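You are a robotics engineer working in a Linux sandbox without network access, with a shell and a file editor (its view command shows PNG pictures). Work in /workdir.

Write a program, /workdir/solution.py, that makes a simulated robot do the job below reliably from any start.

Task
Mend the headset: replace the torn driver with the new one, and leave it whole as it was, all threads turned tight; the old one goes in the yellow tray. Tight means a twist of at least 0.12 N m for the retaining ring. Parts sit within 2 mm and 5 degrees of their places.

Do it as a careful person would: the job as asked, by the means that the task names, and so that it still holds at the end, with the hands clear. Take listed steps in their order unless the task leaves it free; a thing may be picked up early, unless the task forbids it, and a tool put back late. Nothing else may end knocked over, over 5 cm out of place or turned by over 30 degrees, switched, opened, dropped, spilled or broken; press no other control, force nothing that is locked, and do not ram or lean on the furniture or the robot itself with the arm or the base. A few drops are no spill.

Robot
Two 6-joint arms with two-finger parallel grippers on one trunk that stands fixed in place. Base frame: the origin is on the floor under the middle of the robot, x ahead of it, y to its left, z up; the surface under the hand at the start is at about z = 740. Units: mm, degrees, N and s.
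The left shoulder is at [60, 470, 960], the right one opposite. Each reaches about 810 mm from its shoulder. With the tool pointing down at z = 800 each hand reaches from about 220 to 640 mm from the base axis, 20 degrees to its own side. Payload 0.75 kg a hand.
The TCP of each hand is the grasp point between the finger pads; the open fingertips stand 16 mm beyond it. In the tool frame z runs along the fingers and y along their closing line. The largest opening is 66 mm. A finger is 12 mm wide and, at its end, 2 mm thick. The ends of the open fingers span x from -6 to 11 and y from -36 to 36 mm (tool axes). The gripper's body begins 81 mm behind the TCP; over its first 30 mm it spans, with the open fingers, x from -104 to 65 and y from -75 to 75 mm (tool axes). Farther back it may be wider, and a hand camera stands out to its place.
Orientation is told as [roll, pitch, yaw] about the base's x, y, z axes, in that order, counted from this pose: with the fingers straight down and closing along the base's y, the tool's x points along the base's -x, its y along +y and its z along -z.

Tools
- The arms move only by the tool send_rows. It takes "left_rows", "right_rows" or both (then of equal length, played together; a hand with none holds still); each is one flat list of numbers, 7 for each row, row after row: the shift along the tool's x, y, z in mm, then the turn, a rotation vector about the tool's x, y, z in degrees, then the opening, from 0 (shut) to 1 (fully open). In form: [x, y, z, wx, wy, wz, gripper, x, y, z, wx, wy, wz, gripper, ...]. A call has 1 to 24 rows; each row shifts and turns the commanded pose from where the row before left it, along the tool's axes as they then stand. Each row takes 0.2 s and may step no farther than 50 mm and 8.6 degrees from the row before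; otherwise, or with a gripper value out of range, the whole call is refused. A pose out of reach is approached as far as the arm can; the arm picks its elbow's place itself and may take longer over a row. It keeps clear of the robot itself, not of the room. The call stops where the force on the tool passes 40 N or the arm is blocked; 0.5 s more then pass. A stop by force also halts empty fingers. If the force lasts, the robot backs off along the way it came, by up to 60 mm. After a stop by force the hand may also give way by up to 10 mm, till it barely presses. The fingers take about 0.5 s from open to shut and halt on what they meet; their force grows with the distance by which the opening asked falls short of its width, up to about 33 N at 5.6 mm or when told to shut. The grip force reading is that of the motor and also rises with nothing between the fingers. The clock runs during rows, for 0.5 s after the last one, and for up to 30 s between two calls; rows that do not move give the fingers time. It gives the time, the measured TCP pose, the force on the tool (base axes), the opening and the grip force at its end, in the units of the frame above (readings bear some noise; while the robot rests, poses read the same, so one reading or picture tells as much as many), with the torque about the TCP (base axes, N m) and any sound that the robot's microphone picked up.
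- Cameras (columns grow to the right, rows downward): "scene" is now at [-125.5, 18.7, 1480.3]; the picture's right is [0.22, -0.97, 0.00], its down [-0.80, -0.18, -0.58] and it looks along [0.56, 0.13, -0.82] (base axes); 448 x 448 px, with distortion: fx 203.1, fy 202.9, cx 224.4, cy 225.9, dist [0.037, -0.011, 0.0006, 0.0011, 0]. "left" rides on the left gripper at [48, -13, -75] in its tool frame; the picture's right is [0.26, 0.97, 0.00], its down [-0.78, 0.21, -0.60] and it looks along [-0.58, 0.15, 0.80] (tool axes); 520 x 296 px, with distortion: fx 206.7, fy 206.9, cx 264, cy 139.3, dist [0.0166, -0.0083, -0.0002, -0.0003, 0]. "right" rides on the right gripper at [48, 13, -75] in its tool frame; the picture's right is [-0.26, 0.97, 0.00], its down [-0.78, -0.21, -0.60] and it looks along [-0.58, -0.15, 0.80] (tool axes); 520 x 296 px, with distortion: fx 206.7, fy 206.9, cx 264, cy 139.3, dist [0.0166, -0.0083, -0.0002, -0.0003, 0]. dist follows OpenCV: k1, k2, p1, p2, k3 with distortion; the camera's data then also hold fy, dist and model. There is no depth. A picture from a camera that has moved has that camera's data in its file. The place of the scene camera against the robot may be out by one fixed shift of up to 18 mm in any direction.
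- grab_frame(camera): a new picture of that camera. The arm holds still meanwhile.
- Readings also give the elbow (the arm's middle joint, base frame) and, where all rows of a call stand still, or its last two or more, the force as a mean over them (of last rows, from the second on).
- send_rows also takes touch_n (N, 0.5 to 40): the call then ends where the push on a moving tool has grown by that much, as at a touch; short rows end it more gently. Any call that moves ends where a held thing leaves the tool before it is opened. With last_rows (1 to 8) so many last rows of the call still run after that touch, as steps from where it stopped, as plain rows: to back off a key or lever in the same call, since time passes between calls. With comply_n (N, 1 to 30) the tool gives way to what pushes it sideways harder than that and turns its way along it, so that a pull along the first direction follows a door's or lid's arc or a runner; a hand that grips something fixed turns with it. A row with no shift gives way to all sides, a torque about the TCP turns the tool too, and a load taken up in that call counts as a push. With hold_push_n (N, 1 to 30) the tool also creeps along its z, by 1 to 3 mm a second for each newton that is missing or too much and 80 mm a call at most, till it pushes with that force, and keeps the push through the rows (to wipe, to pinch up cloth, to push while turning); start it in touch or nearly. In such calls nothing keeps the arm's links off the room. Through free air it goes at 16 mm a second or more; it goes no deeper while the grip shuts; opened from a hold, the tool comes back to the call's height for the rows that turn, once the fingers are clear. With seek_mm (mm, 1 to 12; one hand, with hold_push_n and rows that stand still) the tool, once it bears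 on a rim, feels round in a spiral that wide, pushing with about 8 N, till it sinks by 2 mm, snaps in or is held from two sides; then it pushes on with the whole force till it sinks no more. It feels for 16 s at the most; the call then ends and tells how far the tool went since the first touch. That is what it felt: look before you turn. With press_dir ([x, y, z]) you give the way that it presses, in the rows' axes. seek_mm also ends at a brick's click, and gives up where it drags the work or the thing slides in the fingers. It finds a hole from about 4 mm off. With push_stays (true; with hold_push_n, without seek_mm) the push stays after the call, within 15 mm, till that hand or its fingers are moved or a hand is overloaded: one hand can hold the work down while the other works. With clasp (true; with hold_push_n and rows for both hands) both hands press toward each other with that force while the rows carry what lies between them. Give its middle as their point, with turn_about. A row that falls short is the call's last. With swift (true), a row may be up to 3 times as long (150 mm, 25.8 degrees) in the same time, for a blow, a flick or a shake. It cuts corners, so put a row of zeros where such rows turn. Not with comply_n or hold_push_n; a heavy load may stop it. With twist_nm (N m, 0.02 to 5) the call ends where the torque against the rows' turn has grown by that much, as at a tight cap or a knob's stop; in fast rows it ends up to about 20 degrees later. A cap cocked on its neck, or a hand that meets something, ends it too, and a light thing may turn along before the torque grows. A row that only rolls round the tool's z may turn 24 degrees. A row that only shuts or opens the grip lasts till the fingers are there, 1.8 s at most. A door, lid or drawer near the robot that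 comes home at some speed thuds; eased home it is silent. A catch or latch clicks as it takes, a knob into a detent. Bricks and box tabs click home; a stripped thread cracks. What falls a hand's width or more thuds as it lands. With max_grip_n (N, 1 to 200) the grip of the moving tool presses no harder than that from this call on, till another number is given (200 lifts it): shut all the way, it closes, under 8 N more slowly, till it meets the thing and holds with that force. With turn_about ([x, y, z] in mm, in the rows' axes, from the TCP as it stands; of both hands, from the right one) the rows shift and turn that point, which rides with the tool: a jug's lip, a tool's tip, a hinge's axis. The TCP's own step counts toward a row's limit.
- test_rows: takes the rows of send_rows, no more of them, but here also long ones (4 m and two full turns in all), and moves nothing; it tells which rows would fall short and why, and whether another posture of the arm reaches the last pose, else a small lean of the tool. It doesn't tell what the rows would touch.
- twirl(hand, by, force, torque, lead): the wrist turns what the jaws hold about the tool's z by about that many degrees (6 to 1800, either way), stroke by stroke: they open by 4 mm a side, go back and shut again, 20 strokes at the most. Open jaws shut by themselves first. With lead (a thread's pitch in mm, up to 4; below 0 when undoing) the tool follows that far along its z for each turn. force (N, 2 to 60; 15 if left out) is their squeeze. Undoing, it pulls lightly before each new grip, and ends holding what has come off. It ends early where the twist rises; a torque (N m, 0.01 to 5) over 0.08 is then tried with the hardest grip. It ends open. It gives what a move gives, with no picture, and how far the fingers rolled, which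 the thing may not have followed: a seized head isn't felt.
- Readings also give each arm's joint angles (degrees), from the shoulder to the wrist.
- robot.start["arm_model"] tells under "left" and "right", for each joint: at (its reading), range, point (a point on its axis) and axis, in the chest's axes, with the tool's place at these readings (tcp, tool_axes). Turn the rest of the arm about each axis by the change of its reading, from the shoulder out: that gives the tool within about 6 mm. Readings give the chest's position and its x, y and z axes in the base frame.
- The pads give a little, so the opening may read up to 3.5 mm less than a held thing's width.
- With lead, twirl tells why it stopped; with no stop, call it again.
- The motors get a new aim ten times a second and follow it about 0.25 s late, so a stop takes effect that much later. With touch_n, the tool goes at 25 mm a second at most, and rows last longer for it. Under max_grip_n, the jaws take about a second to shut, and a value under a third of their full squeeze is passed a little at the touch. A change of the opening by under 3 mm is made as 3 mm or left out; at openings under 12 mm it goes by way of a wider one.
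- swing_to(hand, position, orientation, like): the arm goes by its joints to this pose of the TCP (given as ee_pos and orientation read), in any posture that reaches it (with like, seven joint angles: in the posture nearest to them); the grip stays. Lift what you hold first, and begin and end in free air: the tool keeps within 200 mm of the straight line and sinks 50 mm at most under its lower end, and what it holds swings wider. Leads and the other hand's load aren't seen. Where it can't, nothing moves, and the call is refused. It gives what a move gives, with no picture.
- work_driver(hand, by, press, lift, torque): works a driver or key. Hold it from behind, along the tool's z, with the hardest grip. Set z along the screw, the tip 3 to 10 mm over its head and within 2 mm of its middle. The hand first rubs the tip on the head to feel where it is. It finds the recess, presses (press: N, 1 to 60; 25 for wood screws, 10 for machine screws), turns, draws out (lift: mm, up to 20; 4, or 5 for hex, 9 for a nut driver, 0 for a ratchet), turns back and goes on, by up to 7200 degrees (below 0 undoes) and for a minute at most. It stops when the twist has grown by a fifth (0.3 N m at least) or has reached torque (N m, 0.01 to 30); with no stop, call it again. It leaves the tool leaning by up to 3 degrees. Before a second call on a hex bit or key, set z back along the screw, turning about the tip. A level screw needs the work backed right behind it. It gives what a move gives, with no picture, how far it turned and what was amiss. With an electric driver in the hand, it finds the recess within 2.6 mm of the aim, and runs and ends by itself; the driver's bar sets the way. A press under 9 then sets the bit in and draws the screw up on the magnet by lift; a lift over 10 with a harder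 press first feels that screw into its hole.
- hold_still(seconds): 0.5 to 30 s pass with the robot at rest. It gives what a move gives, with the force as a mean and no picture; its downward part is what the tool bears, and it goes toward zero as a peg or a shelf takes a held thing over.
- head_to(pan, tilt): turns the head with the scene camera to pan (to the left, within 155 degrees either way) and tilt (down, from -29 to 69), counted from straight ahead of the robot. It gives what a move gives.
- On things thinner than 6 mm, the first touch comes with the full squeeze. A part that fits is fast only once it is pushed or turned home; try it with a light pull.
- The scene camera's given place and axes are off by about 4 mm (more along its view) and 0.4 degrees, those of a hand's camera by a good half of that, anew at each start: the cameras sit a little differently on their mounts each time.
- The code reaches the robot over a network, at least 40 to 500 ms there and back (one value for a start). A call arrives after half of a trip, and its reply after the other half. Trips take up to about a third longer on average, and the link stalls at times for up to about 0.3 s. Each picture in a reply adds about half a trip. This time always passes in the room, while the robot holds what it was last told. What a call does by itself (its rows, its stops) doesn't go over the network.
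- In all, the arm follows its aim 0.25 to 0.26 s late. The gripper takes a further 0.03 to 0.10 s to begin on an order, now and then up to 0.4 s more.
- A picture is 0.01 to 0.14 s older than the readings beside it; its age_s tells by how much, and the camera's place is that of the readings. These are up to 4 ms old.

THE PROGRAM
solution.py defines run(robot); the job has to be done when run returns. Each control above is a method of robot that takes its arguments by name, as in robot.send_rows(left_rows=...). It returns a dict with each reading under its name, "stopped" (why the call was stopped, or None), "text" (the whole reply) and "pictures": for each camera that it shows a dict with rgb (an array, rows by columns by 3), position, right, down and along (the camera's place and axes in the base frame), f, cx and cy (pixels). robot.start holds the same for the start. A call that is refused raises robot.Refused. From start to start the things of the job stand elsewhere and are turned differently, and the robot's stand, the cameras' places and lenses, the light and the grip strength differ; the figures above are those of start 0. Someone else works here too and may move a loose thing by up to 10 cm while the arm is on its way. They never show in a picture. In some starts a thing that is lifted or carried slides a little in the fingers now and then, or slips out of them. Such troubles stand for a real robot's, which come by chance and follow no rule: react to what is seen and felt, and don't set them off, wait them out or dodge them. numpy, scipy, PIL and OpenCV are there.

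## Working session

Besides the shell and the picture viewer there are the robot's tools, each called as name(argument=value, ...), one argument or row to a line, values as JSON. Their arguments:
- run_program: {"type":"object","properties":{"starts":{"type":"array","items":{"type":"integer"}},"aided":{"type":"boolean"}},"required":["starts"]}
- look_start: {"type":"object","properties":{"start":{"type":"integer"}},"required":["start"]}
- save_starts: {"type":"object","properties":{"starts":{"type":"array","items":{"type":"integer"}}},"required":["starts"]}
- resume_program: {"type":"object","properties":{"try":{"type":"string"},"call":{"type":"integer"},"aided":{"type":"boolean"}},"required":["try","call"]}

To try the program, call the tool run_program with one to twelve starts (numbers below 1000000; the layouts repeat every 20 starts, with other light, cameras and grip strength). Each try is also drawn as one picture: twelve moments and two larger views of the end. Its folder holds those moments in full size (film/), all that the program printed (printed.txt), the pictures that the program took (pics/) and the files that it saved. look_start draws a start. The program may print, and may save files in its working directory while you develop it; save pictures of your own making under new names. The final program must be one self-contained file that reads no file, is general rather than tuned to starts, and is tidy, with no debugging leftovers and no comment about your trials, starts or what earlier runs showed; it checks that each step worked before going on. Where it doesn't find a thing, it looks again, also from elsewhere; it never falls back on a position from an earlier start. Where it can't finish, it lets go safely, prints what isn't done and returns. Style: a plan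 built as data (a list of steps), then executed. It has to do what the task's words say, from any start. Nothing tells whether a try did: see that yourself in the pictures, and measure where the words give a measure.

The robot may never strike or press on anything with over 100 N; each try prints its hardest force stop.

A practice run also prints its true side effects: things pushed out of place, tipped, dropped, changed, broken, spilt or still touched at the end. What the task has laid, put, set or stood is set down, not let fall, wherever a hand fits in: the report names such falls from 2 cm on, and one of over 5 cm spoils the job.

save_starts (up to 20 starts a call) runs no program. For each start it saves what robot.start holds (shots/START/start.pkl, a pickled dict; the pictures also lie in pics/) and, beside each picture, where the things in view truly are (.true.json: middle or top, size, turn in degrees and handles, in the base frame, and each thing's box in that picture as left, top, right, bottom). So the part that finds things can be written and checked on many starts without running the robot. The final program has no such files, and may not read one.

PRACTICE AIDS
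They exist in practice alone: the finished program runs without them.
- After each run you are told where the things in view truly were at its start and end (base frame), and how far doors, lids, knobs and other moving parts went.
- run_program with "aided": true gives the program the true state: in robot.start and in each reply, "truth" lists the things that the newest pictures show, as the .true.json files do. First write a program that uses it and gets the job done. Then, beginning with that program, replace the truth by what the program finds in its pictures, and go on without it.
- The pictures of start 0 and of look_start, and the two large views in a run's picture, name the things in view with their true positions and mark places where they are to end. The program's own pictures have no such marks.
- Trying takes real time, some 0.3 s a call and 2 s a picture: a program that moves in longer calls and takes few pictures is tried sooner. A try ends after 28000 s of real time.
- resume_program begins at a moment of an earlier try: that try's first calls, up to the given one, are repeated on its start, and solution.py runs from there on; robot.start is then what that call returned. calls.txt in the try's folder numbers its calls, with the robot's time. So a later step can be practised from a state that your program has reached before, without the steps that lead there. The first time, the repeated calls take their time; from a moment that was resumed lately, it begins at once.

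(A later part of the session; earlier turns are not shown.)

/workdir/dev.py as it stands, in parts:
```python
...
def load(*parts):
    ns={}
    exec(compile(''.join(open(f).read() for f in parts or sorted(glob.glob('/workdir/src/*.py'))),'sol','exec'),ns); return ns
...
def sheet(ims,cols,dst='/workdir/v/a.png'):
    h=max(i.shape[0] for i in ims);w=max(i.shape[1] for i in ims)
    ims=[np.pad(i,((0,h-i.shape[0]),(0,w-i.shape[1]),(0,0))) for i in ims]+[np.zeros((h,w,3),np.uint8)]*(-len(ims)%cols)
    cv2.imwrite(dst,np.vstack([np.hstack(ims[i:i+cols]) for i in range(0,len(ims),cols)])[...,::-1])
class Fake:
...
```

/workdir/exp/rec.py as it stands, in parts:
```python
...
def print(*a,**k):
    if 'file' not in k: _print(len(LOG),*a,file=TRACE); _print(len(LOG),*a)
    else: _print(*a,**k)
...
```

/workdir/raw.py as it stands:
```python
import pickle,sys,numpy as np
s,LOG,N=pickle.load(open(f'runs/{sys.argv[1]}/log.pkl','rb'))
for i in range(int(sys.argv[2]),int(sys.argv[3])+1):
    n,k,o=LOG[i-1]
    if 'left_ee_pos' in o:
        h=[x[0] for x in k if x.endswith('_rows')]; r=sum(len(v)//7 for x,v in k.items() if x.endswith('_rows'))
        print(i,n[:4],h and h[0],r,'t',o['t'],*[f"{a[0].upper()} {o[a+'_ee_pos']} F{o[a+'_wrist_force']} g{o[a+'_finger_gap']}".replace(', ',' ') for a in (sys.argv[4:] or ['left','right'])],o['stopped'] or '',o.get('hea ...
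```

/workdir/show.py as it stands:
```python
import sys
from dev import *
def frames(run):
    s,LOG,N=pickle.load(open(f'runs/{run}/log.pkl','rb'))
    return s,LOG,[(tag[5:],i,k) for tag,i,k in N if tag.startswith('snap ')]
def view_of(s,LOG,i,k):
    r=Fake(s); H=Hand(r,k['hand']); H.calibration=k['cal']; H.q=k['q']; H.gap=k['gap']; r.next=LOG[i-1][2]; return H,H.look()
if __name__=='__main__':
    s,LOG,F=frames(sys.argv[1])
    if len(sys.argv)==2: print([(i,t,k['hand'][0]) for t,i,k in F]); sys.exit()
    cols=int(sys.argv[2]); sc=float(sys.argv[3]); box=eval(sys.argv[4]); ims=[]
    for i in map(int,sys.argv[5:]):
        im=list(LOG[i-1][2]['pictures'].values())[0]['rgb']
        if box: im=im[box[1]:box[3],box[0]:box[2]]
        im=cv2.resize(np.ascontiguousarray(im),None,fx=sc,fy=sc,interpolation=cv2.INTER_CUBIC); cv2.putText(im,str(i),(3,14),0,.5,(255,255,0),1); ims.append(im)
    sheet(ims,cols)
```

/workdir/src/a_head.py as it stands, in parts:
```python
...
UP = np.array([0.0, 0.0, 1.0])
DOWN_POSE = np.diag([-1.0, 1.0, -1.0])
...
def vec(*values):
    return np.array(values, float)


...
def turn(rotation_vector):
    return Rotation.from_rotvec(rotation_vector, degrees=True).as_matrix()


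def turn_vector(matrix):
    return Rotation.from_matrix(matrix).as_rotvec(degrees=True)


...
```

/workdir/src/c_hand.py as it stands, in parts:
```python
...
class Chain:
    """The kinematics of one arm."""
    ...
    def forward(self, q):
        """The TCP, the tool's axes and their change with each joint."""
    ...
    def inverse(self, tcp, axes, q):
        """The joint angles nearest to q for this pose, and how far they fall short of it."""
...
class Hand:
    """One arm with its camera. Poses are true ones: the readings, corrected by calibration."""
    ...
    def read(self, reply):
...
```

```bash
cd /workdir && cat > lags.py <<'E'
from dev import *
import sys
def series(run,name):
    s,LOG,N=pickle.load(open(f'runs/{run}/log.pkl','rb'))
    H=Hand(Fake(s),name); aim=H.aim; qa=H.q; out=[]
    for i,(n,k,o) in enumerate(LOG):
        if 'left_ee_pos' not in o: continue
        rows=np.reshape(k.get(name+'_rows',[]),(-1,7)); path=[qa]
        tcp,axes=aim
        for row in rows:
            tcp,axes=tcp+axes@row[:3],axes@turn(row[3:6]); path.append(H.chain.inverse(tcp,axes,path[-1])[0])
        aim=tcp,axes
        q0=H.q; H.read(o)
        if o['stopped']: break
        if len(rows):
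            out.append(dict(i=i+1,q0=q0,q=H.q,qa0=qa,qa=path[-1],path=np.array(path),n=len(rows),F=H.force,T=np.array(o[name+'_torque']),R=H.reading[1],gap=H.gap,p=H.reading[0],rows=rows,t=o['t']))
        qa=path[-1]
    return out
if __name__=='__main__':
    for d in series(sys.argv[1],sys.argv[2]):
        if int(sys.argv[3])<=d['i']<=int(sys.argv[4]): print(d['i'],d['n'],'da',d['qa']-d['qa0'],'dq',d['q']-d['q0'],'lag',d['qa']-d['q'],'q',d['q'].round(0) if d['n']>1 else '')
E
python3 lags.py 013_start1 left 30 42 | sed -e 's/  */ /g'; echo;  python3 lags.py 013_start1 left 220 225| sed -e 's/  */ /g'; echo; python3 lags.py 013_start14 left 195 199| sed -e 's/  */ /g'; echo;  python3 lags.py 013_start9 right 121 127| sed -e 's/  */ /g'
```

```text
31 2 da [-3.23 -8.44 16.64 -0.05 -9.1 -3.23] dq [-3.45 -6.79 15.31 -0.08 -8.58 -3.22] lag [-0.02 -1.26 0.73 -0.27 -0.48 -0.41] q [45. 53. 52. 2. 75. 35.]
32 2 da [ 0.7 2.17 0.47 -0.11 -1.2 -0. ] dq [ 0.52 0.24 0.9 -0.11 -1.65 -0.3 ] lag [ 0.17 0.67 0.29 -0.27 -0.03 -0.11] q [45. 53. 53. 2. 74. 34.]
33 1 da [-0.73 -0. -1.35 0. 0.68 0.73] dq [-0.33 0.27 -0.23 -0.11 0.52 0.01] lag [-0.23 0.4 -0.83 -0.16 0.13 0.61] q 
34 1 da [ 0.73 -1.57 0. 0.33 -0.56 0.24] dq [ 0.27 -0.07 -0.5 0.19 -0.05 0.62] lag [ 0.24 -1.09 -0.33 -0.02 -0.37 0.23] q 
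35 1 da [-0.7 0. -0. -0.28 0.73 -0.97] dq [-0.06 -0.01 -0.05 0.06 0.17 -0.58] lag [-0.39 -1.08 -0.28 -0.36 0.19 -0.16] q 
36 7 da [-0.03 2.55 1.63 -0.02 -2.1 0.85] dq [-0.19 1.07 1.13 -0.21 -1.8 0.11] lag [-0.23 0.4 0.23 -0.18 -0.11 0.58] q [45. 54. 53. 2. 73. 34.]
37 1 da [ 0.69 -1.48 0. -0. -0.35 0. ] dq [ 0.04 0.1 -0.24 0.08 -0.28 0.11] lag [ 0.42 -1.18 0.47 -0.26 -0.18 0.47] q 
38 1 da [ 0.1 -0.18 -0. 0. 0.57 -0. ] dq [ 0.17 -0.46 0.7 0.06 -0.17 0.04] lag [ 0.35 -0.91 -0.24 -0.32 0.56 0.42] q 
39 1 da [-0. -0. -0.68 -0.16 -0. 0. ] dq [ 0.07 -0.06 -0.81 -0.04 0.64 0.1 ] lag [ 0.28 -0.85 -0.11 -0.44 -0.08 0.32] q 
40 2 da [-0.77 1.82 0. 0. -0.24 0. ] dq [-0.11 0.42 -0.07 -0.18 -0.6 0.12] lag [-0.38 0.56 -0.05 -0.26 0.27 0.2 ] q [45. 55. 53. 2. 72. 35.]
41 1 da [-0. 0. -0. 0.43 0.54 -0.74] dq [-0.05 0.29 -0.14 0.22 0.68 -0.1 ] lag [-0.32 0.26 0.1 -0.06 0.14 -0.44] q 
42 1 da [ 0. -1.41 0. 0. -0. -0. ] dq [-0.08 -0.13 0.18 0.12 0.48 -0.21] lag [-0.24 -1.03 -0.08 -0.18 -0.35 -0.23] q 

220 14 da [-54.12 -56.82 99.79 0.33 -43.34 -54.96] dq [-54.1 -57.66 101.1 1.82 -44.29 -55.18] lag [-0.2 -0.77 0.9 -1.6 -0.79 0.88] q [ -5. 1. 138. 3. 40. 91.]
222 2 da [ 0.02 10.91 1.49 -0.26 -10.7 0.71] dq [ 0.09 9.23 1.93 0.5 -10.65 -0.42] lag [-0.27 0.92 0.46 -2.36 -0.85 2.01] q [ -5. 10. 140. 4. 29. 91.]
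223 4 da [-0.09 4.22 -1.02 0.01 -4.41 -0.01] dq [-0. 4.85 -0.59 0.12 -4.46 0.06] lag [-0.36 0.29 0.03 -2.46 -0.8 1.94] q [ -5. 15. 139. 4. 25. 91.]
224 1 da [0. 0. 0. 0. 0. 0.] dq [-0.01 -0. 0.01 -0.01 -0.11 0.1 ] lag [-0.35 0.29 0.02 -2.46 -0.69 1.84] q 
225 6 da [ 0. -5.94 -0.44 1.81 4.49 -1.08] dq [ 0. -5.06 -0.35 1.53 4.49 -1.03] lag [-0.35 -0.59 -0.07 -2.17 -0.69 1.79] q [ -5. 10. 139. 6. 29. 90.]

195 10 da [-59.18 -19.74 27.76 0.3 -9.1 -60. ] dq [-58.89 -19.1 27.29 2. -8.74 -59.94] lag [-0.28 -0.37 0.19 -1. -0.33 0.69] q [-25. -2. 142. 6. 40. 71.]
197 2 da [ 0. 11.52 1.95 -0.26 -11.77 0.77] dq [ -0.03 10.6 1.51 0.34 -11.74 -0.53] lag [-0.24 0.56 0.62 -1.6 -0.36 1.99] q [-25. 9. 143. 6. 28. 70.]
198 4 da [-0. 4.57 0.2 0.02 -4.77 -0.02] dq [ 0.02 4.91 0.07 -0.14 -4.66 0.81] lag [-0.26 0.22 0.75 -1.44 -0.48 1.16] q [-25. 14. 143. 6. 23. 71.]
199 1 da [0. 0. 0. 0. 0. 0.] dq [ 0. 0.05 0. 0.01 -0.05 -0.01] lag [-0.26 0.17 0.75 -1.45 -0.43 1.17] q 

121 10 da [ 18.86 61.25 -71.06 0.01 9.8 18.87] dq [ 18.76 61.74 -70.79 -0.31 9.42 18.94] lag [ 0.51 0.2 -0.33 0.31 -0.21 0.5 ] q [71. 54. 48. -4. 80. 70.]
123 2 da [-1.27 5.12 -1.66 0.28 -3.86 -1.32] dq [-0.39 5.16 -2.71 0.04 -3.29 -0.33] lag [-0.37 0.16 0.72 0.56 -0.78 -0.48] q [71. 59. 46. -4. 77. 69.]
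124 1 da [ 0.7 0. 1.39 0.19 -1.37 -0. ] dq [-0.08 -0.09 1.24 0.16 -1.63 -0.04] lag [ 0.41 0.25 0.87 0.59 -0.52 -0.44] q 
125 1 da [ 0.14 0. 0.36 -0. 0. 0.78] dq [ 0.1 0.45 -0.08 0.01 0.18 0.11] lag [ 0.45 -0.2 1.32 0.58 -0.71 0.23] q 
126 4 da [ 0.04 1.8 -0.1 0.05 -0.92 0.01] dq [ 0.1 1.72 0.27 0.1 -0.87 0.16] lag [ 0.4 -0.11 0.94 0.53 -0.75 0.08] q [71. 61. 47. -4. 75. 70.]
127 1 da [ 0. -1.27 0. -0.54 -0.36 0. ] dq [ 0.19 0.21 -0.97 -0.54 0.45 0.03] lag [ 0.2 -1.59 1.91 0.53 -1.57 0.05] q 
```

```bash
cd /workdir && cat > t17.py <<'E'
from lags import *
def tau(H,d):
    J=H.chain.forward(d['q'])[2]
    return -(np.degrees(J[:3]).T@d['F']/1000+J[3:].T@d['T'])
if __name__=='__main__':
  for run,name,a,b in ('013_start1','left',31,42),('013_start9','right',121,127),('013_start1','left',220,225):
    s=pickle.load(open(f'runs/{run}/log.pkl','rb'))[0]; H=Hand(Fake(s),name); D=series(run,name)
    T=np.array([tau(H,d) for d in D]); L=np.array([d['qa']-d['q'] for d in D])
    dT,dL=np.diff(T,axis=0),np.diff(L,axis=0)
    K=(dT*dL).sum(0)/(dL*dL).sum(0); print(run,'K',K,'corr',np.array([np.corrcoef(dT[:,j],dL[:,j])[0,1] for j in range(6)]))
    for d,t,l in zip(D,T,L):
        if a<=d['i']<=b: print(d['i'],'lag',l,'tau',t,'lag-tau/K',l-t/K)
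E
python3 t17.py | sed -e 's/  */ /g'
```

```text
013_start1 K [0.48 0.56 1.56 0.08 0.46 0.1 ] corr [0.4 0.26 0.35 0.24 0.09 0.5 ]
31 lag [-0.02 -1.26 0.73 -0.27 -0.48 -0.41] tau [ 0.21 0.66 3.84 -0.06 3.45 -0.06] lag-tau/K [-0.46 -2.45 -1.73 0.5 -7.94 0.21]
32 lag [ 0.17 0.67 0.29 -0.27 -0.03 -0.11] tau [ 0.18 1.51 1.31 -0.06 0.47 -0.03] lag-tau/K [-0.19 -2.04 -0.55 0.5 -1.04 0.24]
33 lag [-0.23 0.4 -0.83 -0.16 0.13 0.61] tau [-0.14 -1.91 -3.26 0.11 -2.27 0.12] lag-tau/K [ 0.06 3.83 1.25 -1.54 5.04 -0.6 ]
34 lag [ 0.24 -1.09 -0.33 -0.02 -0.37 0.23] tau [-0.09 -2.21 -0.74 0.1 0.33 0.07] lag-tau/K [ 0.43 2.88 0.15 -1.18 -1.09 -0.47]
35 lag [-0.39 -1.08 -0.28 -0.36 0.19 -0.16] tau [-0.17 0.05 2.51 -0.21 2.48 -0.09] lag-tau/K [-0.04 -1.16 -1.88 2.14 -5.18 0.75]
36 lag [-0.23 0.4 0.23 -0.18 -0.11 0.58] tau [ 0.01 1.28 -0.09 0.05 -0.76 0.05] lag-tau/K [-0.25 -1.9 0.28 -0.77 1.52 0.08]
37 lag [ 0.42 -1.18 0.47 -0.26 -0.18 0.47] tau [0.73 0.91 3.65 0.29 3.06 0.05] lag-tau/K [-1.09 -2.82 -1.87 -3.77 -6.78 -0.04]
38 lag [ 0.35 -0.91 -0.24 -0.32 0.56 0.42] tau [0.61 0.35 3.17 0.32 2.91 0.1 ] lag-tau/K [-0.92 -1.54 -2.26 -4.11 -5.72 -0.65]
39 lag [ 0.28 -0.85 -0.11 -0.44 -0.08 0.32] tau [ 0.31 -0.37 1.26 0.07 1.34 0.11] lag-tau/K [-0.37 -0.19 -0.92 -1.31 -2.98 -0.78]
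40 lag [-0.38 0.56 -0.05 -0.26 0.27 0.2 ] tau [-0.34 0.85 -0.31 -0.04 -0.7 0.03] lag-tau/K [ 0.32 -0.98 0.16 0.22 1.79 -0.13]
41 lag [-0.32 0.26 0.1 -0.06 0.14 -0.44] tau [ 0.05 0.43 -0.86 0.06 -1.01 -0.05] lag-tau/K [-0.43 -0.51 0.65 -0.72 2.32 0.06]
42 lag [-0.24 -1.03 -0.08 -0.18 -0.35 -0.23] tau [-0.62 -1.05 -0.03 -0.19 0.46 -0.08] lag-tau/K [ 1.04 0.85 -0.06 2.08 -1.34 0.62]
013_start9 K [0.38 1.42 0.96 0.48 1.13 0.12] corr [0.39 0.57 0.35 0.58 0.29 0.71]
121 lag [ 0.51 0.2 -0.33 0.31 -0.21 0.5 ] tau [-0.45 -1.79 -3.45 -0.12 -2.6 0.07] lag-tau/K [ 1.68 1.45 3.25 0.56 2.08 -0.11]
123 lag [-0.37 0.16 0.72 0.56 -0.78 -0.48] tau [-0.66 0.88 0.56 -0.22 0.09 -0.11] lag-tau/K [ 1.37 -0.46 0.14 1.01 -0.86 0.4 ]
124 lag [ 0.41 0.25 0.87 0.59 -0.52 -0.44] tau [-0.33 1.42 0.99 -0.05 0.25 -0.03] lag-tau/K [ 1.27 -0.76 -0.16 0.7 -0.74 -0.23]
125 lag [ 0.45 -0.2 1.32 0.58 -0.71 0.23] tau [ 0.1 1.13 -0.02 0.2 -0.63 0.13] lag-tau/K [ 0.18 -1. 1.33 0.16 -0.15 -0.84]
126 lag [ 0.4 -0.11 0.94 0.53 -0.75 0.08] tau [ 0.86 -0.76 -2.12 0.3 -1.77 -0.05] lag-tau/K [-1.84 0.42 3.14 -0.11 0.8 0.5 ]
127 lag [ 0.2 -1.59 1.91 0.53 -1.57 0.05] tau [ 0.24 -1.49 -2.24 0.02 -1.53 0.09] lag-tau/K [-0.43 -0.54 4.24 0.48 -0.22 -0.67]
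013_start1 K [0.48 0.56 1.56 0.08 0.46 0.1 ] corr [0.4 0.26 0.35 0.24 0.09 0.5 ]
220 lag [-0.2 -0.77 0.9 -1.6 -0.79 0.88] tau [-0.05 -0.02 1.9 -0.08 1.07 -0.03] lag-tau/K [-0.1 -0.74 -0.32 -0.67 -3.1 1.22]
222 lag [-0.27 0.92 0.46 -2.36 -0.85 2.01] tau [-0.21 0.8 1.24 0.03 0.37 0.09] lag-tau/K [ 0.16 -0.51 -0.34 -2.69 -1.65 1.1 ]
223 lag [-0.36 0.29 0.03 -2.46 -0.8 1.94] tau [ 0.24 -0.14 -1.59 0.13 -0.83 0.03] lag-tau/K [-0.85 0.53 1.05 -3.97 1. 1.65]
224 lag [-0.35 0.29 0.02 -2.46 -0.69 1.84] tau [ 0.12 -0.22 -1.51 0.04 -0.79 -0.02] lag-tau/K [-0.6 0.69 0.99 -2.89 1.02 2.07]
225 lag [-0.35 -0.59 -0.07 -2.17 -0.69 1.79] tau [-0.19 -1.74 -1.91 -0.03 -0.48 -0.01] lag-tau/K [ 0.05 2.54 1.15 -1.86 0.35 1.86]
```

```bash
cd /workdir && cat > t18.py <<'E'
from lags import *
runs=['011_start3','013_start3','013_start1','013_start14','013_start9']
D=[dict(d,run=r) for r in runs for d in series(r,'left')]
pickle.dump(D,open('v/D.pkl','wb'))
small=[d for d in D if abs(d['qa']-d['qa0']).max()<3 and abs(d['qa']-d['qa0']).max()>0.02 and d['n']<=2]
print(len(small))
for j in range(6):
    S=[d for d in small if abs((d['qa']-d['qa0'])[j])<0.01]
    X=np.array([np.r_[d['qa']-d['qa0'],(d['qa0']-d['q0'])[j]-np.median([(e['qa']-e['q'])[j] for e in D if e['run']==d['run']])] for d in S]); y=np.array([(d['q']-d['q0'])[j] for d in S])
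    c=np.linalg.lstsq(X,y,rcond=1e-3)[0]
    print('J',j+1,len(S),'std',y.std().round(2),'coef',c,'res',(y-X@c).std().round(2))
# big moves: end lag by final direction
for r in runs:
  out=[]
  for j in range(6):
    L={1:[],-1:[]}
    for d in D:
        if d['run']==r and d['n']>2:
            w=d['path'][-1,j]-d['path'][-3,j]
            if abs(w)>1.5: L[int(np.sign(w))].append((d['qa']-d['q'])[j])
    out.append('%5.2f±%.2f %5.2f±%.2f'%(np.median(L[1]),np.std(L[1]),np.median(L[-1]),np.std(L[-1])))
  print(r,' | '.join(out))
E
python3 t18.py
```

```text
356
J 1 190 std 0.06 coef [ 0.    0.01  0.   -0.    0.   -0.    0.14] res 0.05
J 2 143 std 0.11 coef [-0.01  0.   -0.07  0.02 -0.02  0.01  0.08] res 0.08
J 3 234 std 0.21 coef [ 0.    0.04  0.   -0.03  0.04  0.03  0.2 ] res 0.18
J 4 140 std 0.14 coef [-0.02  0.01  0.03 -0.    0.04 -0.05  0.17] res 0.12
J 5 84 std 0.33 coef [-0.02 -0.06 -0.12 -0.04  0.    0.03  0.71] res 0.21
J 6 235 std 0.18 coef [ 0.04  0.01  0.01  0.02 -0.   -0.    0.31] res 0.14
011_start3  0.27±0.16 -0.19±0.14 |  0.42±0.37 -0.56±0.29 |  0.68±0.31 -0.37±0.53 |  0.22±0.00   nan±nan |  0.28±0.41 -0.24±0.21 |  0.65±0.26 -0.38±0.28
013_start3  0.14±0.21 -0.40±0.18 |  0.57±0.30 -0.42±0.34 |  0.66±0.17 -0.58±0.39 |  0.29±0.00   nan±nan | -0.11±0.37 -0.49±0.35 |  0.00±0.30 -0.76±0.36
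013_start1  0.11±0.13 -0.20±0.33 |  0.54±0.44 -0.41±0.34 |  0.46±0.38 -0.46±1.19 |   nan±nan -2.89±0.00 | -0.13±0.55 -0.58±0.32 |  0.45±0.50 -0.27±0.56
013_start14  0.27±0.22 -0.35±0.28 |  0.40±0.20 -0.72±0.31 |  0.46±0.19 -0.73±0.36 |  0.71±0.00   nan±nan |  0.27±0.26 -0.25±0.20 |  0.30±0.34 -0.25±0.64
013_start9  0.09±0.22 -0.38±0.36 |  0.53±0.36 -0.09±0.54 |  0.64±0.46 -0.24±0.54 |   nan±nan   nan±nan | -0.46±0.45 -0.70±0.30 |  0.22±0.37 -0.68±0.55
numpy/_core/fromnumeric.py:3860: RuntimeWarning: Mean of empty slice.
  return _methods._mean(a, axis=axis, dtype=dtype,
numpy/_core/_methods.py:144: RuntimeWarning: invalid value encountered in scalar divide
  ret = ret.dtype.type(ret / rcount)
numpy/_core/_methods.py:222: RuntimeWarning: Degrees of freedom <= 0 for slice
  ret = _var(a, axis=axis, dtype=dtype, out=out, ddof=ddof,
numpy/_core/_methods.py:180: RuntimeWarning: invalid value encountered in divide
  arrmean = um.true_divide(arrmean, div, out=arrmean,
numpy/_core/_methods.py:214: RuntimeWarning: invalid value encountered in scalar divide
  ret = ret.dtype.type(ret / rcount)
```

```bash
cd /workdir && cat > t19.py <<'E'
from dev import *
D=pickle.load(open('v/D.pkl','rb'))
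col={'011_start3':(255,80,80),'013_start3':(255,160,0),'013_start1':(80,255,80),'013_start14':(80,160,255),'013_start9':(255,255,255)}
ims=[]
for j in range(6):
    im=np.zeros((300,420,3),np.uint8)
    for g in np.arange(-2,2.1,.5): cv2.line(im,(int(210+g*100),0),(int(210+g*100),300),(60,60,60) if g else (130,130,130)); cv2.line(im,(0,int(150-g*100)),(420,int(150-g*100)),(60,60,60) if g else (130,130,130))
    for d in D:
        da=d['qa']-d['qa0']
        if 0.02<abs(da).max()<3 and d['n']<=2 and abs(d['F']).max()<12 and d['q'][4]>45:
            L=(d['qa']-d['q0'])[j]; dq=(d['q']-d['q0'])[j]
            cv2.circle(im,(int(210+L*100),int(150-dq*100)),2,col[d['run']],-1 if abs(da[j])>0.01 else 1)
    cv2.putText(im,'J%d'%(j+1),(3,14),0,.5,(255,255,0),1); ims.append(im)
sheet(ims,3)
E
python3 t19.py
```

```text
(no output)
```

View /workdir/v/a.png

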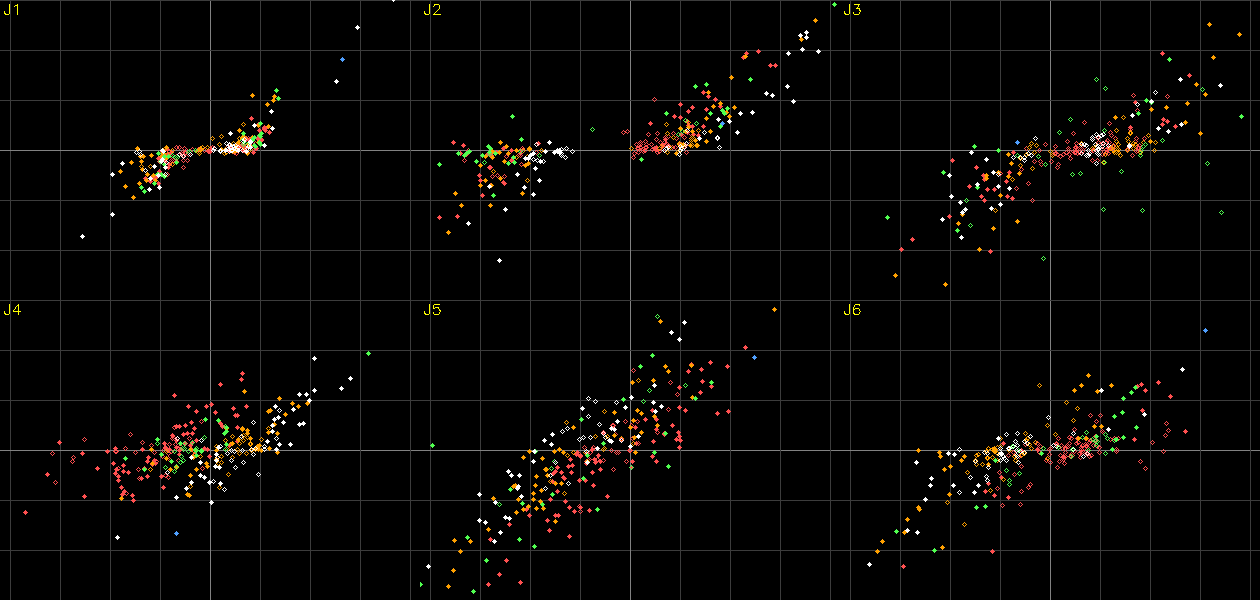

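```bash
cd /workdir && cat > t20.py <<'E'
from dev import *
D=pickle.load(open('v/D.pkl','rb'))
s=pickle.load(open('runs/013_start3/log.pkl','rb'))[0]; C=Chain(s,'left')
KIN=vec(.25,.55,.5,.22,.12,.38)
def ev(mode,gain,KIN=KIN,grav=np.zeros(6)):
    res=[[] for _ in range(6)]; big=[[] for _ in range(6)]; run=None
    for d in D:
        if d['run']!=run: run=d['run']; b=np.zeros(6)
        if abs(d['F']).max()>11.5 : continue
        p,R,J=C.forward(d['q'])
        M={'joint':np.eye(6),'base':J,'tool':np.kron(np.eye(2),R.T)@J,'mixed':np.block([[np.eye(3),np.zeros((3,3))],[np.zeros((3,3)),R.T]])@J}[mode]
        reach=np.hypot(*(p-C.shoulder)[:2])/500
        lag=d['qa']-d['q']-np.linalg.solve(M,b)-grav*reach
        way=d['q']-d['q0']
        if d['n']>2:
            w=d['path'][-1]-d['path'][-3]; way=np.where((abs(w)>0.5),w,0)
        moved=abs(way)>0.15
        r=np.where(moved,lag-KIN*np.sign(way),0)
        for j in np.where(moved)[0]: (big if d['n']>2 else res)[j].append((r[j],np.sign(way[j]),reach))
        b+=M@(gain*np.clip(r,-1,1))
    return res,big
f=lambda R:np.array([np.sqrt(np.mean(np.array(r)[:,0]**2)) for r in R])
for mode in 'joint','base','tool','mixed':
    for gain in 0,.15,.3,.5,.7:
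        res,big=ev(mode,gain); print(mode,gain,'small',f(res),'big',f(big))
res,big=ev('joint',.15)
for R in res,big: print('sign bias',np.array([np.mean(np.array(r)[:,0]*np.array(r)[:,1]) for r in R]),'reach slope',np.array([np.polyfit(np.array(r)[:,2],np.array(r)[:,0],1)[0] for r in R]))
E
python3 t20.py
```

```text
joint 0 small [0.19 0.43 0.57 0.73 0.53 0.61] big [0.26 0.43 0.59 1.42 0.51 0.53]
joint 0.15 small [0.15 0.33 0.51 0.55 0.33 0.5 ] big [0.26 0.38 0.57 1.11 0.36 0.49]
joint 0.3 small [0.14 0.3  0.51 0.53 0.33 0.49] big [0.27 0.39 0.55 1.01 0.36 0.52]
joint 0.5 small [0.14 0.29 0.54 0.53 0.34 0.48] big [0.28 0.4  0.54 0.96 0.36 0.57]
joint 0.7 small [0.14 0.28 0.56 0.54 0.35 0.48] big [0.29 0.41 0.53 0.95 0.37 0.61]
base 0 small [0.19 0.43 0.57 0.73 0.53 0.61] big [0.26 0.43 0.59 1.42 0.51 0.53]
base 0.15 small [0.15 0.32 0.53 0.71 0.35 0.61] big [0.25 0.37 0.55 1.47 0.38 0.55]
base 0.3 small [0.14 0.29 0.52 0.64 0.35 0.56] big [0.26 0.36 0.53 1.23 0.37 0.55]
base 0.5 small [0.14 0.28 0.53 0.61 0.36 0.51] big [0.27 0.36 0.5  1.06 0.37 0.56]
base 0.7 small [0.15 0.29 0.55 0.6  0.37 0.5 ] big [0.27 0.37 0.5  1.01 0.39 0.59]
tool 0 small [0.19 0.43 0.57 0.73 0.53 0.61] big [0.26 0.43 0.59 1.42 0.51 0.53]
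tool 0.15 small [0.18 0.33 0.54 0.52 0.36 0.52] big [0.27 0.38 0.56 0.91 0.39 0.48]
tool 0.3 small [0.16 0.3  0.53 0.51 0.36 0.51] big [0.28 0.37 0.52 0.86 0.38 0.5 ]
tool 0.5 small [0.15 0.28 0.53 0.52 0.37 0.5 ] big [0.29 0.37 0.49 0.84 0.39 0.54]
tool 0.7 small [0.15 0.29 0.56 0.54 0.39 0.49] big [0.29 0.38 0.49 0.83 0.41 0.59]
mixed 0 small [0.19 0.43 0.57 0.73 0.53 0.61] big [0.26 0.43 0.59 1.42 0.51 0.53]
mixed 0.15 small [0.21 0.34 0.6  0.52 0.4  0.53] big [0.35 0.41 0.59 0.92 0.42 0.52]
mixed 0.3 small [0.18 0.32 0.61 0.51 0.4  0.55] big [0.35 0.41 0.58 0.86 0.41 0.57]
mixed 0.5 small [0.16 0.3  0.62 0.53 0.42 0.57] big [0.35 0.41 0.56 0.85 0.41 0.65]
mixed 0.7 small [0.16 0.3  0.59 0.54 0.43 0.59] big [0.36 0.43 0.56 0.83 0.44 0.74]
sign bias [ 0.01  0.12 -0.2  -0.19 -0.07 -0.25] reach slope [ 0.05 -0.86  0.93  1.73 -0.33 -1.31]
sign bias [ 0.01  0.01 -0.03 -0.63  0.05 -0.08] reach slope [-0.05 -0.82  0.66  3.21 -0.5  -0.9 ]
```

```bash
cd /workdir && cat > t21.py <<'E'
from lags import *
runs=['011_start3','013_start3','013_start1','013_start14','013_start9']
for name in 'left','right':
  rows=[]
  for ri,r in enumerate(runs):
    s=pickle.load(open(f'runs/{r}/log.pkl','rb'))[0]; C=Chain(s,name); H=Hand(Fake(s),name)
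    p0,R0=H.reading; print(r,name,s[name+'_orientation'],s[name+'_ee_pos'])
    for d in series(r,name):
        if abs(d['F']).max()>11.5: continue
        way=d['q']-d['q0']
        if d['n']>2:
            w=d['path'][-1]-d['path'][-3]; way=np.where((abs(w)>0.5),w,0)
        p,R,J=C.forward(d['q']); Ji=np.linalg.inv(J)
        # a change of the start pose (dp, dw in the base frame) carries the whole later chain rigidly
        cross=-np.radians(np.cross(np.eye(3),-(p-p0))).T
        A=Ji@np.block([[np.eye(3),np.radians(np.cross(np.eye(3),p-p0)).T],[np.zeros((3,3)),np.eye(3)]])
        for j in range(6):
            if abs(way[j])>0.15: rows.append((ri,j,np.sign(way[j]),(d['qa']-d['q'])[j],A[j],J[2,j],d['n']>2,(J[3:,j]@np.cross(R[:,0],-UP))))
  n=len(runs)
  def design(off,grav):
    X=[]
    for ri,j,sg,lag,A,Jz,big,cx in rows:
        x=np.zeros(6*n+6*4); x[6*ri:6*ri+6]=-A*off; x[6*n+j]=sg*big; x[6*n+6+j]=sg*(not big); x[6*n+12+j]=Jz*grav; x[6*n+18+j]=cx*grav; X.append(x)
    return np.array(X)
  y=np.array([r[3] for r in rows]); js=np.array([r[1] for r in rows])
  for off,grav in (0,0),(1,0),(0,1),(1,1):
    X=design(off,grav); c=np.linalg.solve(X.T@X+1e-3*np.eye(X.shape[1]),X.T@y); res=y-X@c
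    print(name,off,grav,'rms',np.array([res[js==j].std() for j in range(6)]))
  print(c.reshape(-1,6))
E
python3 t21.py
```

```text
011_start3 left [1.0, 0.8, -0.3] [332.7, 119.3, 1012.3]
013_start3 left [1.0, 0.8, -0.3] [332.7, 119.3, 1012.3]
013_start1 left [1.1, 0.8, -0.2] [347.1, 63.0, 1002.3]
013_start14 left [0.2, 1.0, 0.0] [349.9, 412.2, 988.2]
013_start9 left [0.8, 0.9, -0.1] [370.0, 193.6, 988.6]
left 0 0 rms [0.22 0.41 0.54 0.72 0.42 0.54]
left 1 0 rms [0.21 0.36 0.45 0.41 0.35 0.39]
left 0 1 rms [0.22 0.39 0.53 0.72 0.42 0.54]
left 1 1 rms [0.21 0.26 0.41 0.21 0.33 0.32]
[[ 1.12 -0.84  9.19 -1.29 -0.76  0.07]
 [ 0.85 -2.07 10.42 -0.94 -1.07  0.17]
 [ 0.22 -0.79 12.35 -1.   -1.03 -0.14]
 [ 2.59 -0.08  5.7  -0.18 -1.22 -0.28]
 [ 1.12 -1.76 10.81 -0.81 -0.87  0.05]
 [ 0.23  0.65  0.51  0.24  0.13  0.45]
 [ 0.28  0.68  0.32  0.04  0.05  0.19]
 [ 0.    0.14  0.14 -0.56 -0.18 -0.04]
 [ 0.    0.02  0.   -0.   -0.03 -0.12]]
011_start3 right [-1.0, 0.6, 0.1] [330.7, -123.7, 1015.4]
013_start3 right [-1.0, 0.6, 0.1] [330.7, -123.7, 1015.4]
013_start1 right [-0.7, 0.9, 0.3] [305.4, -178.6, 1062.1]
013_start14 right [-1.2, 0.8, 0.4] [349.0, -34.9, 953.6]
013_start9 right [-1.0, 0.6, 0.3] [319.9, -151.4, 1060.7]
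right 0 0 rms [0.27 0.56 0.66 0.39 0.43 0.38]
right 1 0 rms [0.26 0.5  0.57 0.37 0.35 0.38]
right 0 1 rms [0.27 0.44 0.65 0.38 0.44 0.38]
right 1 1 rms [0.26 0.37 0.55 0.26 0.34 0.34]
[[-0.03  0.42  6.31  1.08 -0.53  0.06]
 [ 0.53  0.73  5.78  0.95 -0.48 -0.16]
 [-0.69  0.09  4.09  0.74 -0.6  -0.02]
 [ 0.78  0.98  9.31  1.26 -0.61 -0.13]
 [-0.73 -0.06  4.47  0.9  -0.44 -0.06]
 [ 0.23  0.72  0.5   0.24  0.12  0.39]
 [ 0.3   0.73  0.38  0.16  0.07  0.32]
 [ 0.    0.15  0.11  0.27  0.09  1.27]
 [ 0.   -0.59 -0.41 -0.29  0.43  0.31]]
```

```bash
cd /workdir && cat > t22.py <<'E'
from lags import *
runs=['011_start3','013_start3','013_start1','013_start14','013_start9']
rows=[]; firsts=[]; ri=0
for name in 'left','right':
  for r in runs:
    s=pickle.load(open(f'runs/{r}/log.pkl','rb'))[0]; C=Chain(s,name); H=Hand(Fake(s),name)
    p0,R0=H.reading; w0=turn_vector(DOWN_POSE@R0.T); firsts.append((C,H.q,w0))
    for d in series(r,name):
        if abs(d['F']).max()>11.5 or d['p'][2]<812 and d['gap']<5: continue
        way=d['q']-d['q0']
        if d['n']>2:
            w=d['path'][-1]-d['path'][-3]; way=np.where((abs(w)>0.5),w,0)
        p,R,J=C.forward(d['q']); Ji=np.linalg.inv(J)
        A=Ji@np.block([[np.eye(3),np.radians(np.cross(np.eye(3),p-p0)).T],[np.zeros((3,3)),np.eye(3)]])
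        lag=d['qa']-d['q']+A[:,3:]@w0
        for j in range(6):
            if abs(way[j])>0.15: rows.append((ri,j,np.sign(way[j]),lag[j],A[j,:3],J[2],d['n']>2,(J[3:,j]@np.cross(R[:,0],-UP)),d['q']))
    ri+=1
n=ri; names=['kin big','kin small','Jz','cx','sg*Jz','Jz3']
X=[]
for ri,j,sg,lag,A,Jz,big,cx,q in rows:
    x=np.zeros((6,6)); x[0,j]=sg*big; x[1,j]=sg*(not big); x[2,j]=Jz[j]*(0<j<5); x[3,j]=cx*(2<j<5); x[4,j]=sg*abs(Jz[j])*(j in(1,2)); x[5,j]=Jz[2]*(j==1)
    o=np.zeros((n,3)); o[ri]=-A; X.append(np.r_[o.ravel(),x.ravel()])
X=np.array(X); y=np.array([r[3] for r in rows]); js=np.array([r[1] for r in rows]); W=np.ones(len(y))
for _ in range(5):
    c=np.linalg.solve(X.T@(X*W[:,None])+1e-3*np.eye(X.shape[1]),X.T@(y*W)); res=y-X@c; W=1/(1+(res/.4)**2)
print('rms',np.array([res[js==j].std() for j in range(6)]),'mad',np.array([1.48*np.median(abs(res[js==j])) for j in range(6)]))
np.set_printoptions(precision=3)
for a,b in zip(names,c[3*n:].reshape(6,6)): print(a,b)
P=c[3*n:].reshape(6,6)
for (C,q,w0),o in zip(firsts,c[:3*n].reshape(-1,3)):
    p,R,J=C.forward(q); lag0=np.linalg.solve(J,np.r_[o,w0]); sag=P[2]*J[2]+P[5]*J[2,2]
    print('off',o.round(1),'lag0',lag0.round(2),'sag',sag.round(2),'Jz',J[2,1:3].round(1))
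E
python3 t22.py
```

```text
rms [0.25 0.28 0.5  0.3  0.34 0.34] mad [0.28 0.21 0.32 0.31 0.29 0.3 ]
kin big [0.236 0.308 0.46  0.224 0.125 0.409]
kin small [0.292 0.293 0.344 0.068 0.055 0.214]
Jz [0.    0.173 0.101 0.05  0.01  0.   ]
cx [0.    0.    0.    0.027 0.003 0.   ]
sg*Jz [0.    0.056 0.009 0.    0.    0.   ]
Jz3 [ 0.    -0.061  0.     0.     0.     0.   ]
off [2.3 0.5 8.2] lag0 [-0.27 -0.81 -0.37 -0.01 -0.1   0.04] sag [-0.   -1.03 -0.52  0.    0.    0.  ] Jz [-7.8 -5.2]
off [ 0.5 -1.9 10. ] lag0 [ 0.11 -0.66 -0.94 -0.    0.32  0.42] sag [-0.   -1.03 -0.52  0.    0.    0.  ] Jz [-7.8 -5.2]
off [ 1.6  0.3 12.4] lag0 [-0.16 -0.91 -0.86 -0.02  0.41  0.04] sag [-0.   -1.19 -0.52  0.    0.    0.  ] Jz [-8.7 -5.1]
off [1.9 0.6 4.9] lag0 [-0.19 -0.59 -0.38 -0.   -0.05 -0.18] sag [-0.   -0.59 -0.51  0.    0.    0.  ] Jz [-5.2 -5. ]
off [ 1.1 -1.2 10.8] lag0 [ 0.02 -0.85 -0.9   0.    0.54  0.12] sag [-0.   -0.95 -0.52  0.    0.   -0.  ] Jz [-7.2 -5.1]
off [ 0.9 -0.3  8.6] lag0 [-0.18 -0.85 -0.39  0.14  0.09 -0.08] sag [ 0.   -1.01 -0.52 -0.    0.    0.  ] Jz [-7.7 -5.2]
off [0.9 1.  8.5] lag0 [-0.08 -0.65 -0.68  0.14  0.16  0.02] sag [ 0.   -1.01 -0.52 -0.    0.    0.  ] Jz [-7.7 -5.2]
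off [ 1.  -1.2  7. ] lag0 [-0.11 -0.79 -0.34 -0.23  0.01  0.19] sag [ 0.   -0.84 -0.52  0.    0.    0.  ] Jz [-6.6 -5.2]
off [ 3.1 -0.6 11.1] lag0 [-0.32 -1.15 -0.13  0.   -0.16  0.09] sag [ 0.   -1.27 -0.52  0.    0.    0.  ] Jz [-9.1 -5.1]
off [ 0.4 -1.1  7.1] lag0 [-0.23 -0.87 -0.16  0.17 -0.12  0.08] sag [ 0.   -0.93 -0.52 -0.    0.   -0.  ] Jz [-7.2 -5.2]
```

```bash
cd /workdir && python3 show.py 013_start9 2 1.2 None 134 148 150 120; python3 raw.py 013_start9 134 141 right
```

```text
135 send r 2 t 187.9 R [254.3 62.4 780.2] F[-0.6 1.7 2.3] g54.0  
136 send r 1 t 188.8 R [256.0 59.0 768.1] F[-5.3 -13.2 2.7] g54.0  
137 send r 1 t 189.7 R [256.5 62.9 768.4] F[4.0 12.3 -3.7] g54.0  
138 send r 1 t 190.5 R [255.9 62.6 775.8] F[3.9 7.9 -5.1] g54.0  
139 send r 1 t 191.3 R [256.7 64.1 777.4] F[4.9 13.5 -3.6] g54.0  
140 send r 7 t 193.3 R [256.3 64.2 763.9] F[-0.5 2.9 1.6] g54.0  
141 send r 1 t 194.5 R [256.4 64.1 762.5] F[-0.1 1.9 1.7] g0.0  
```

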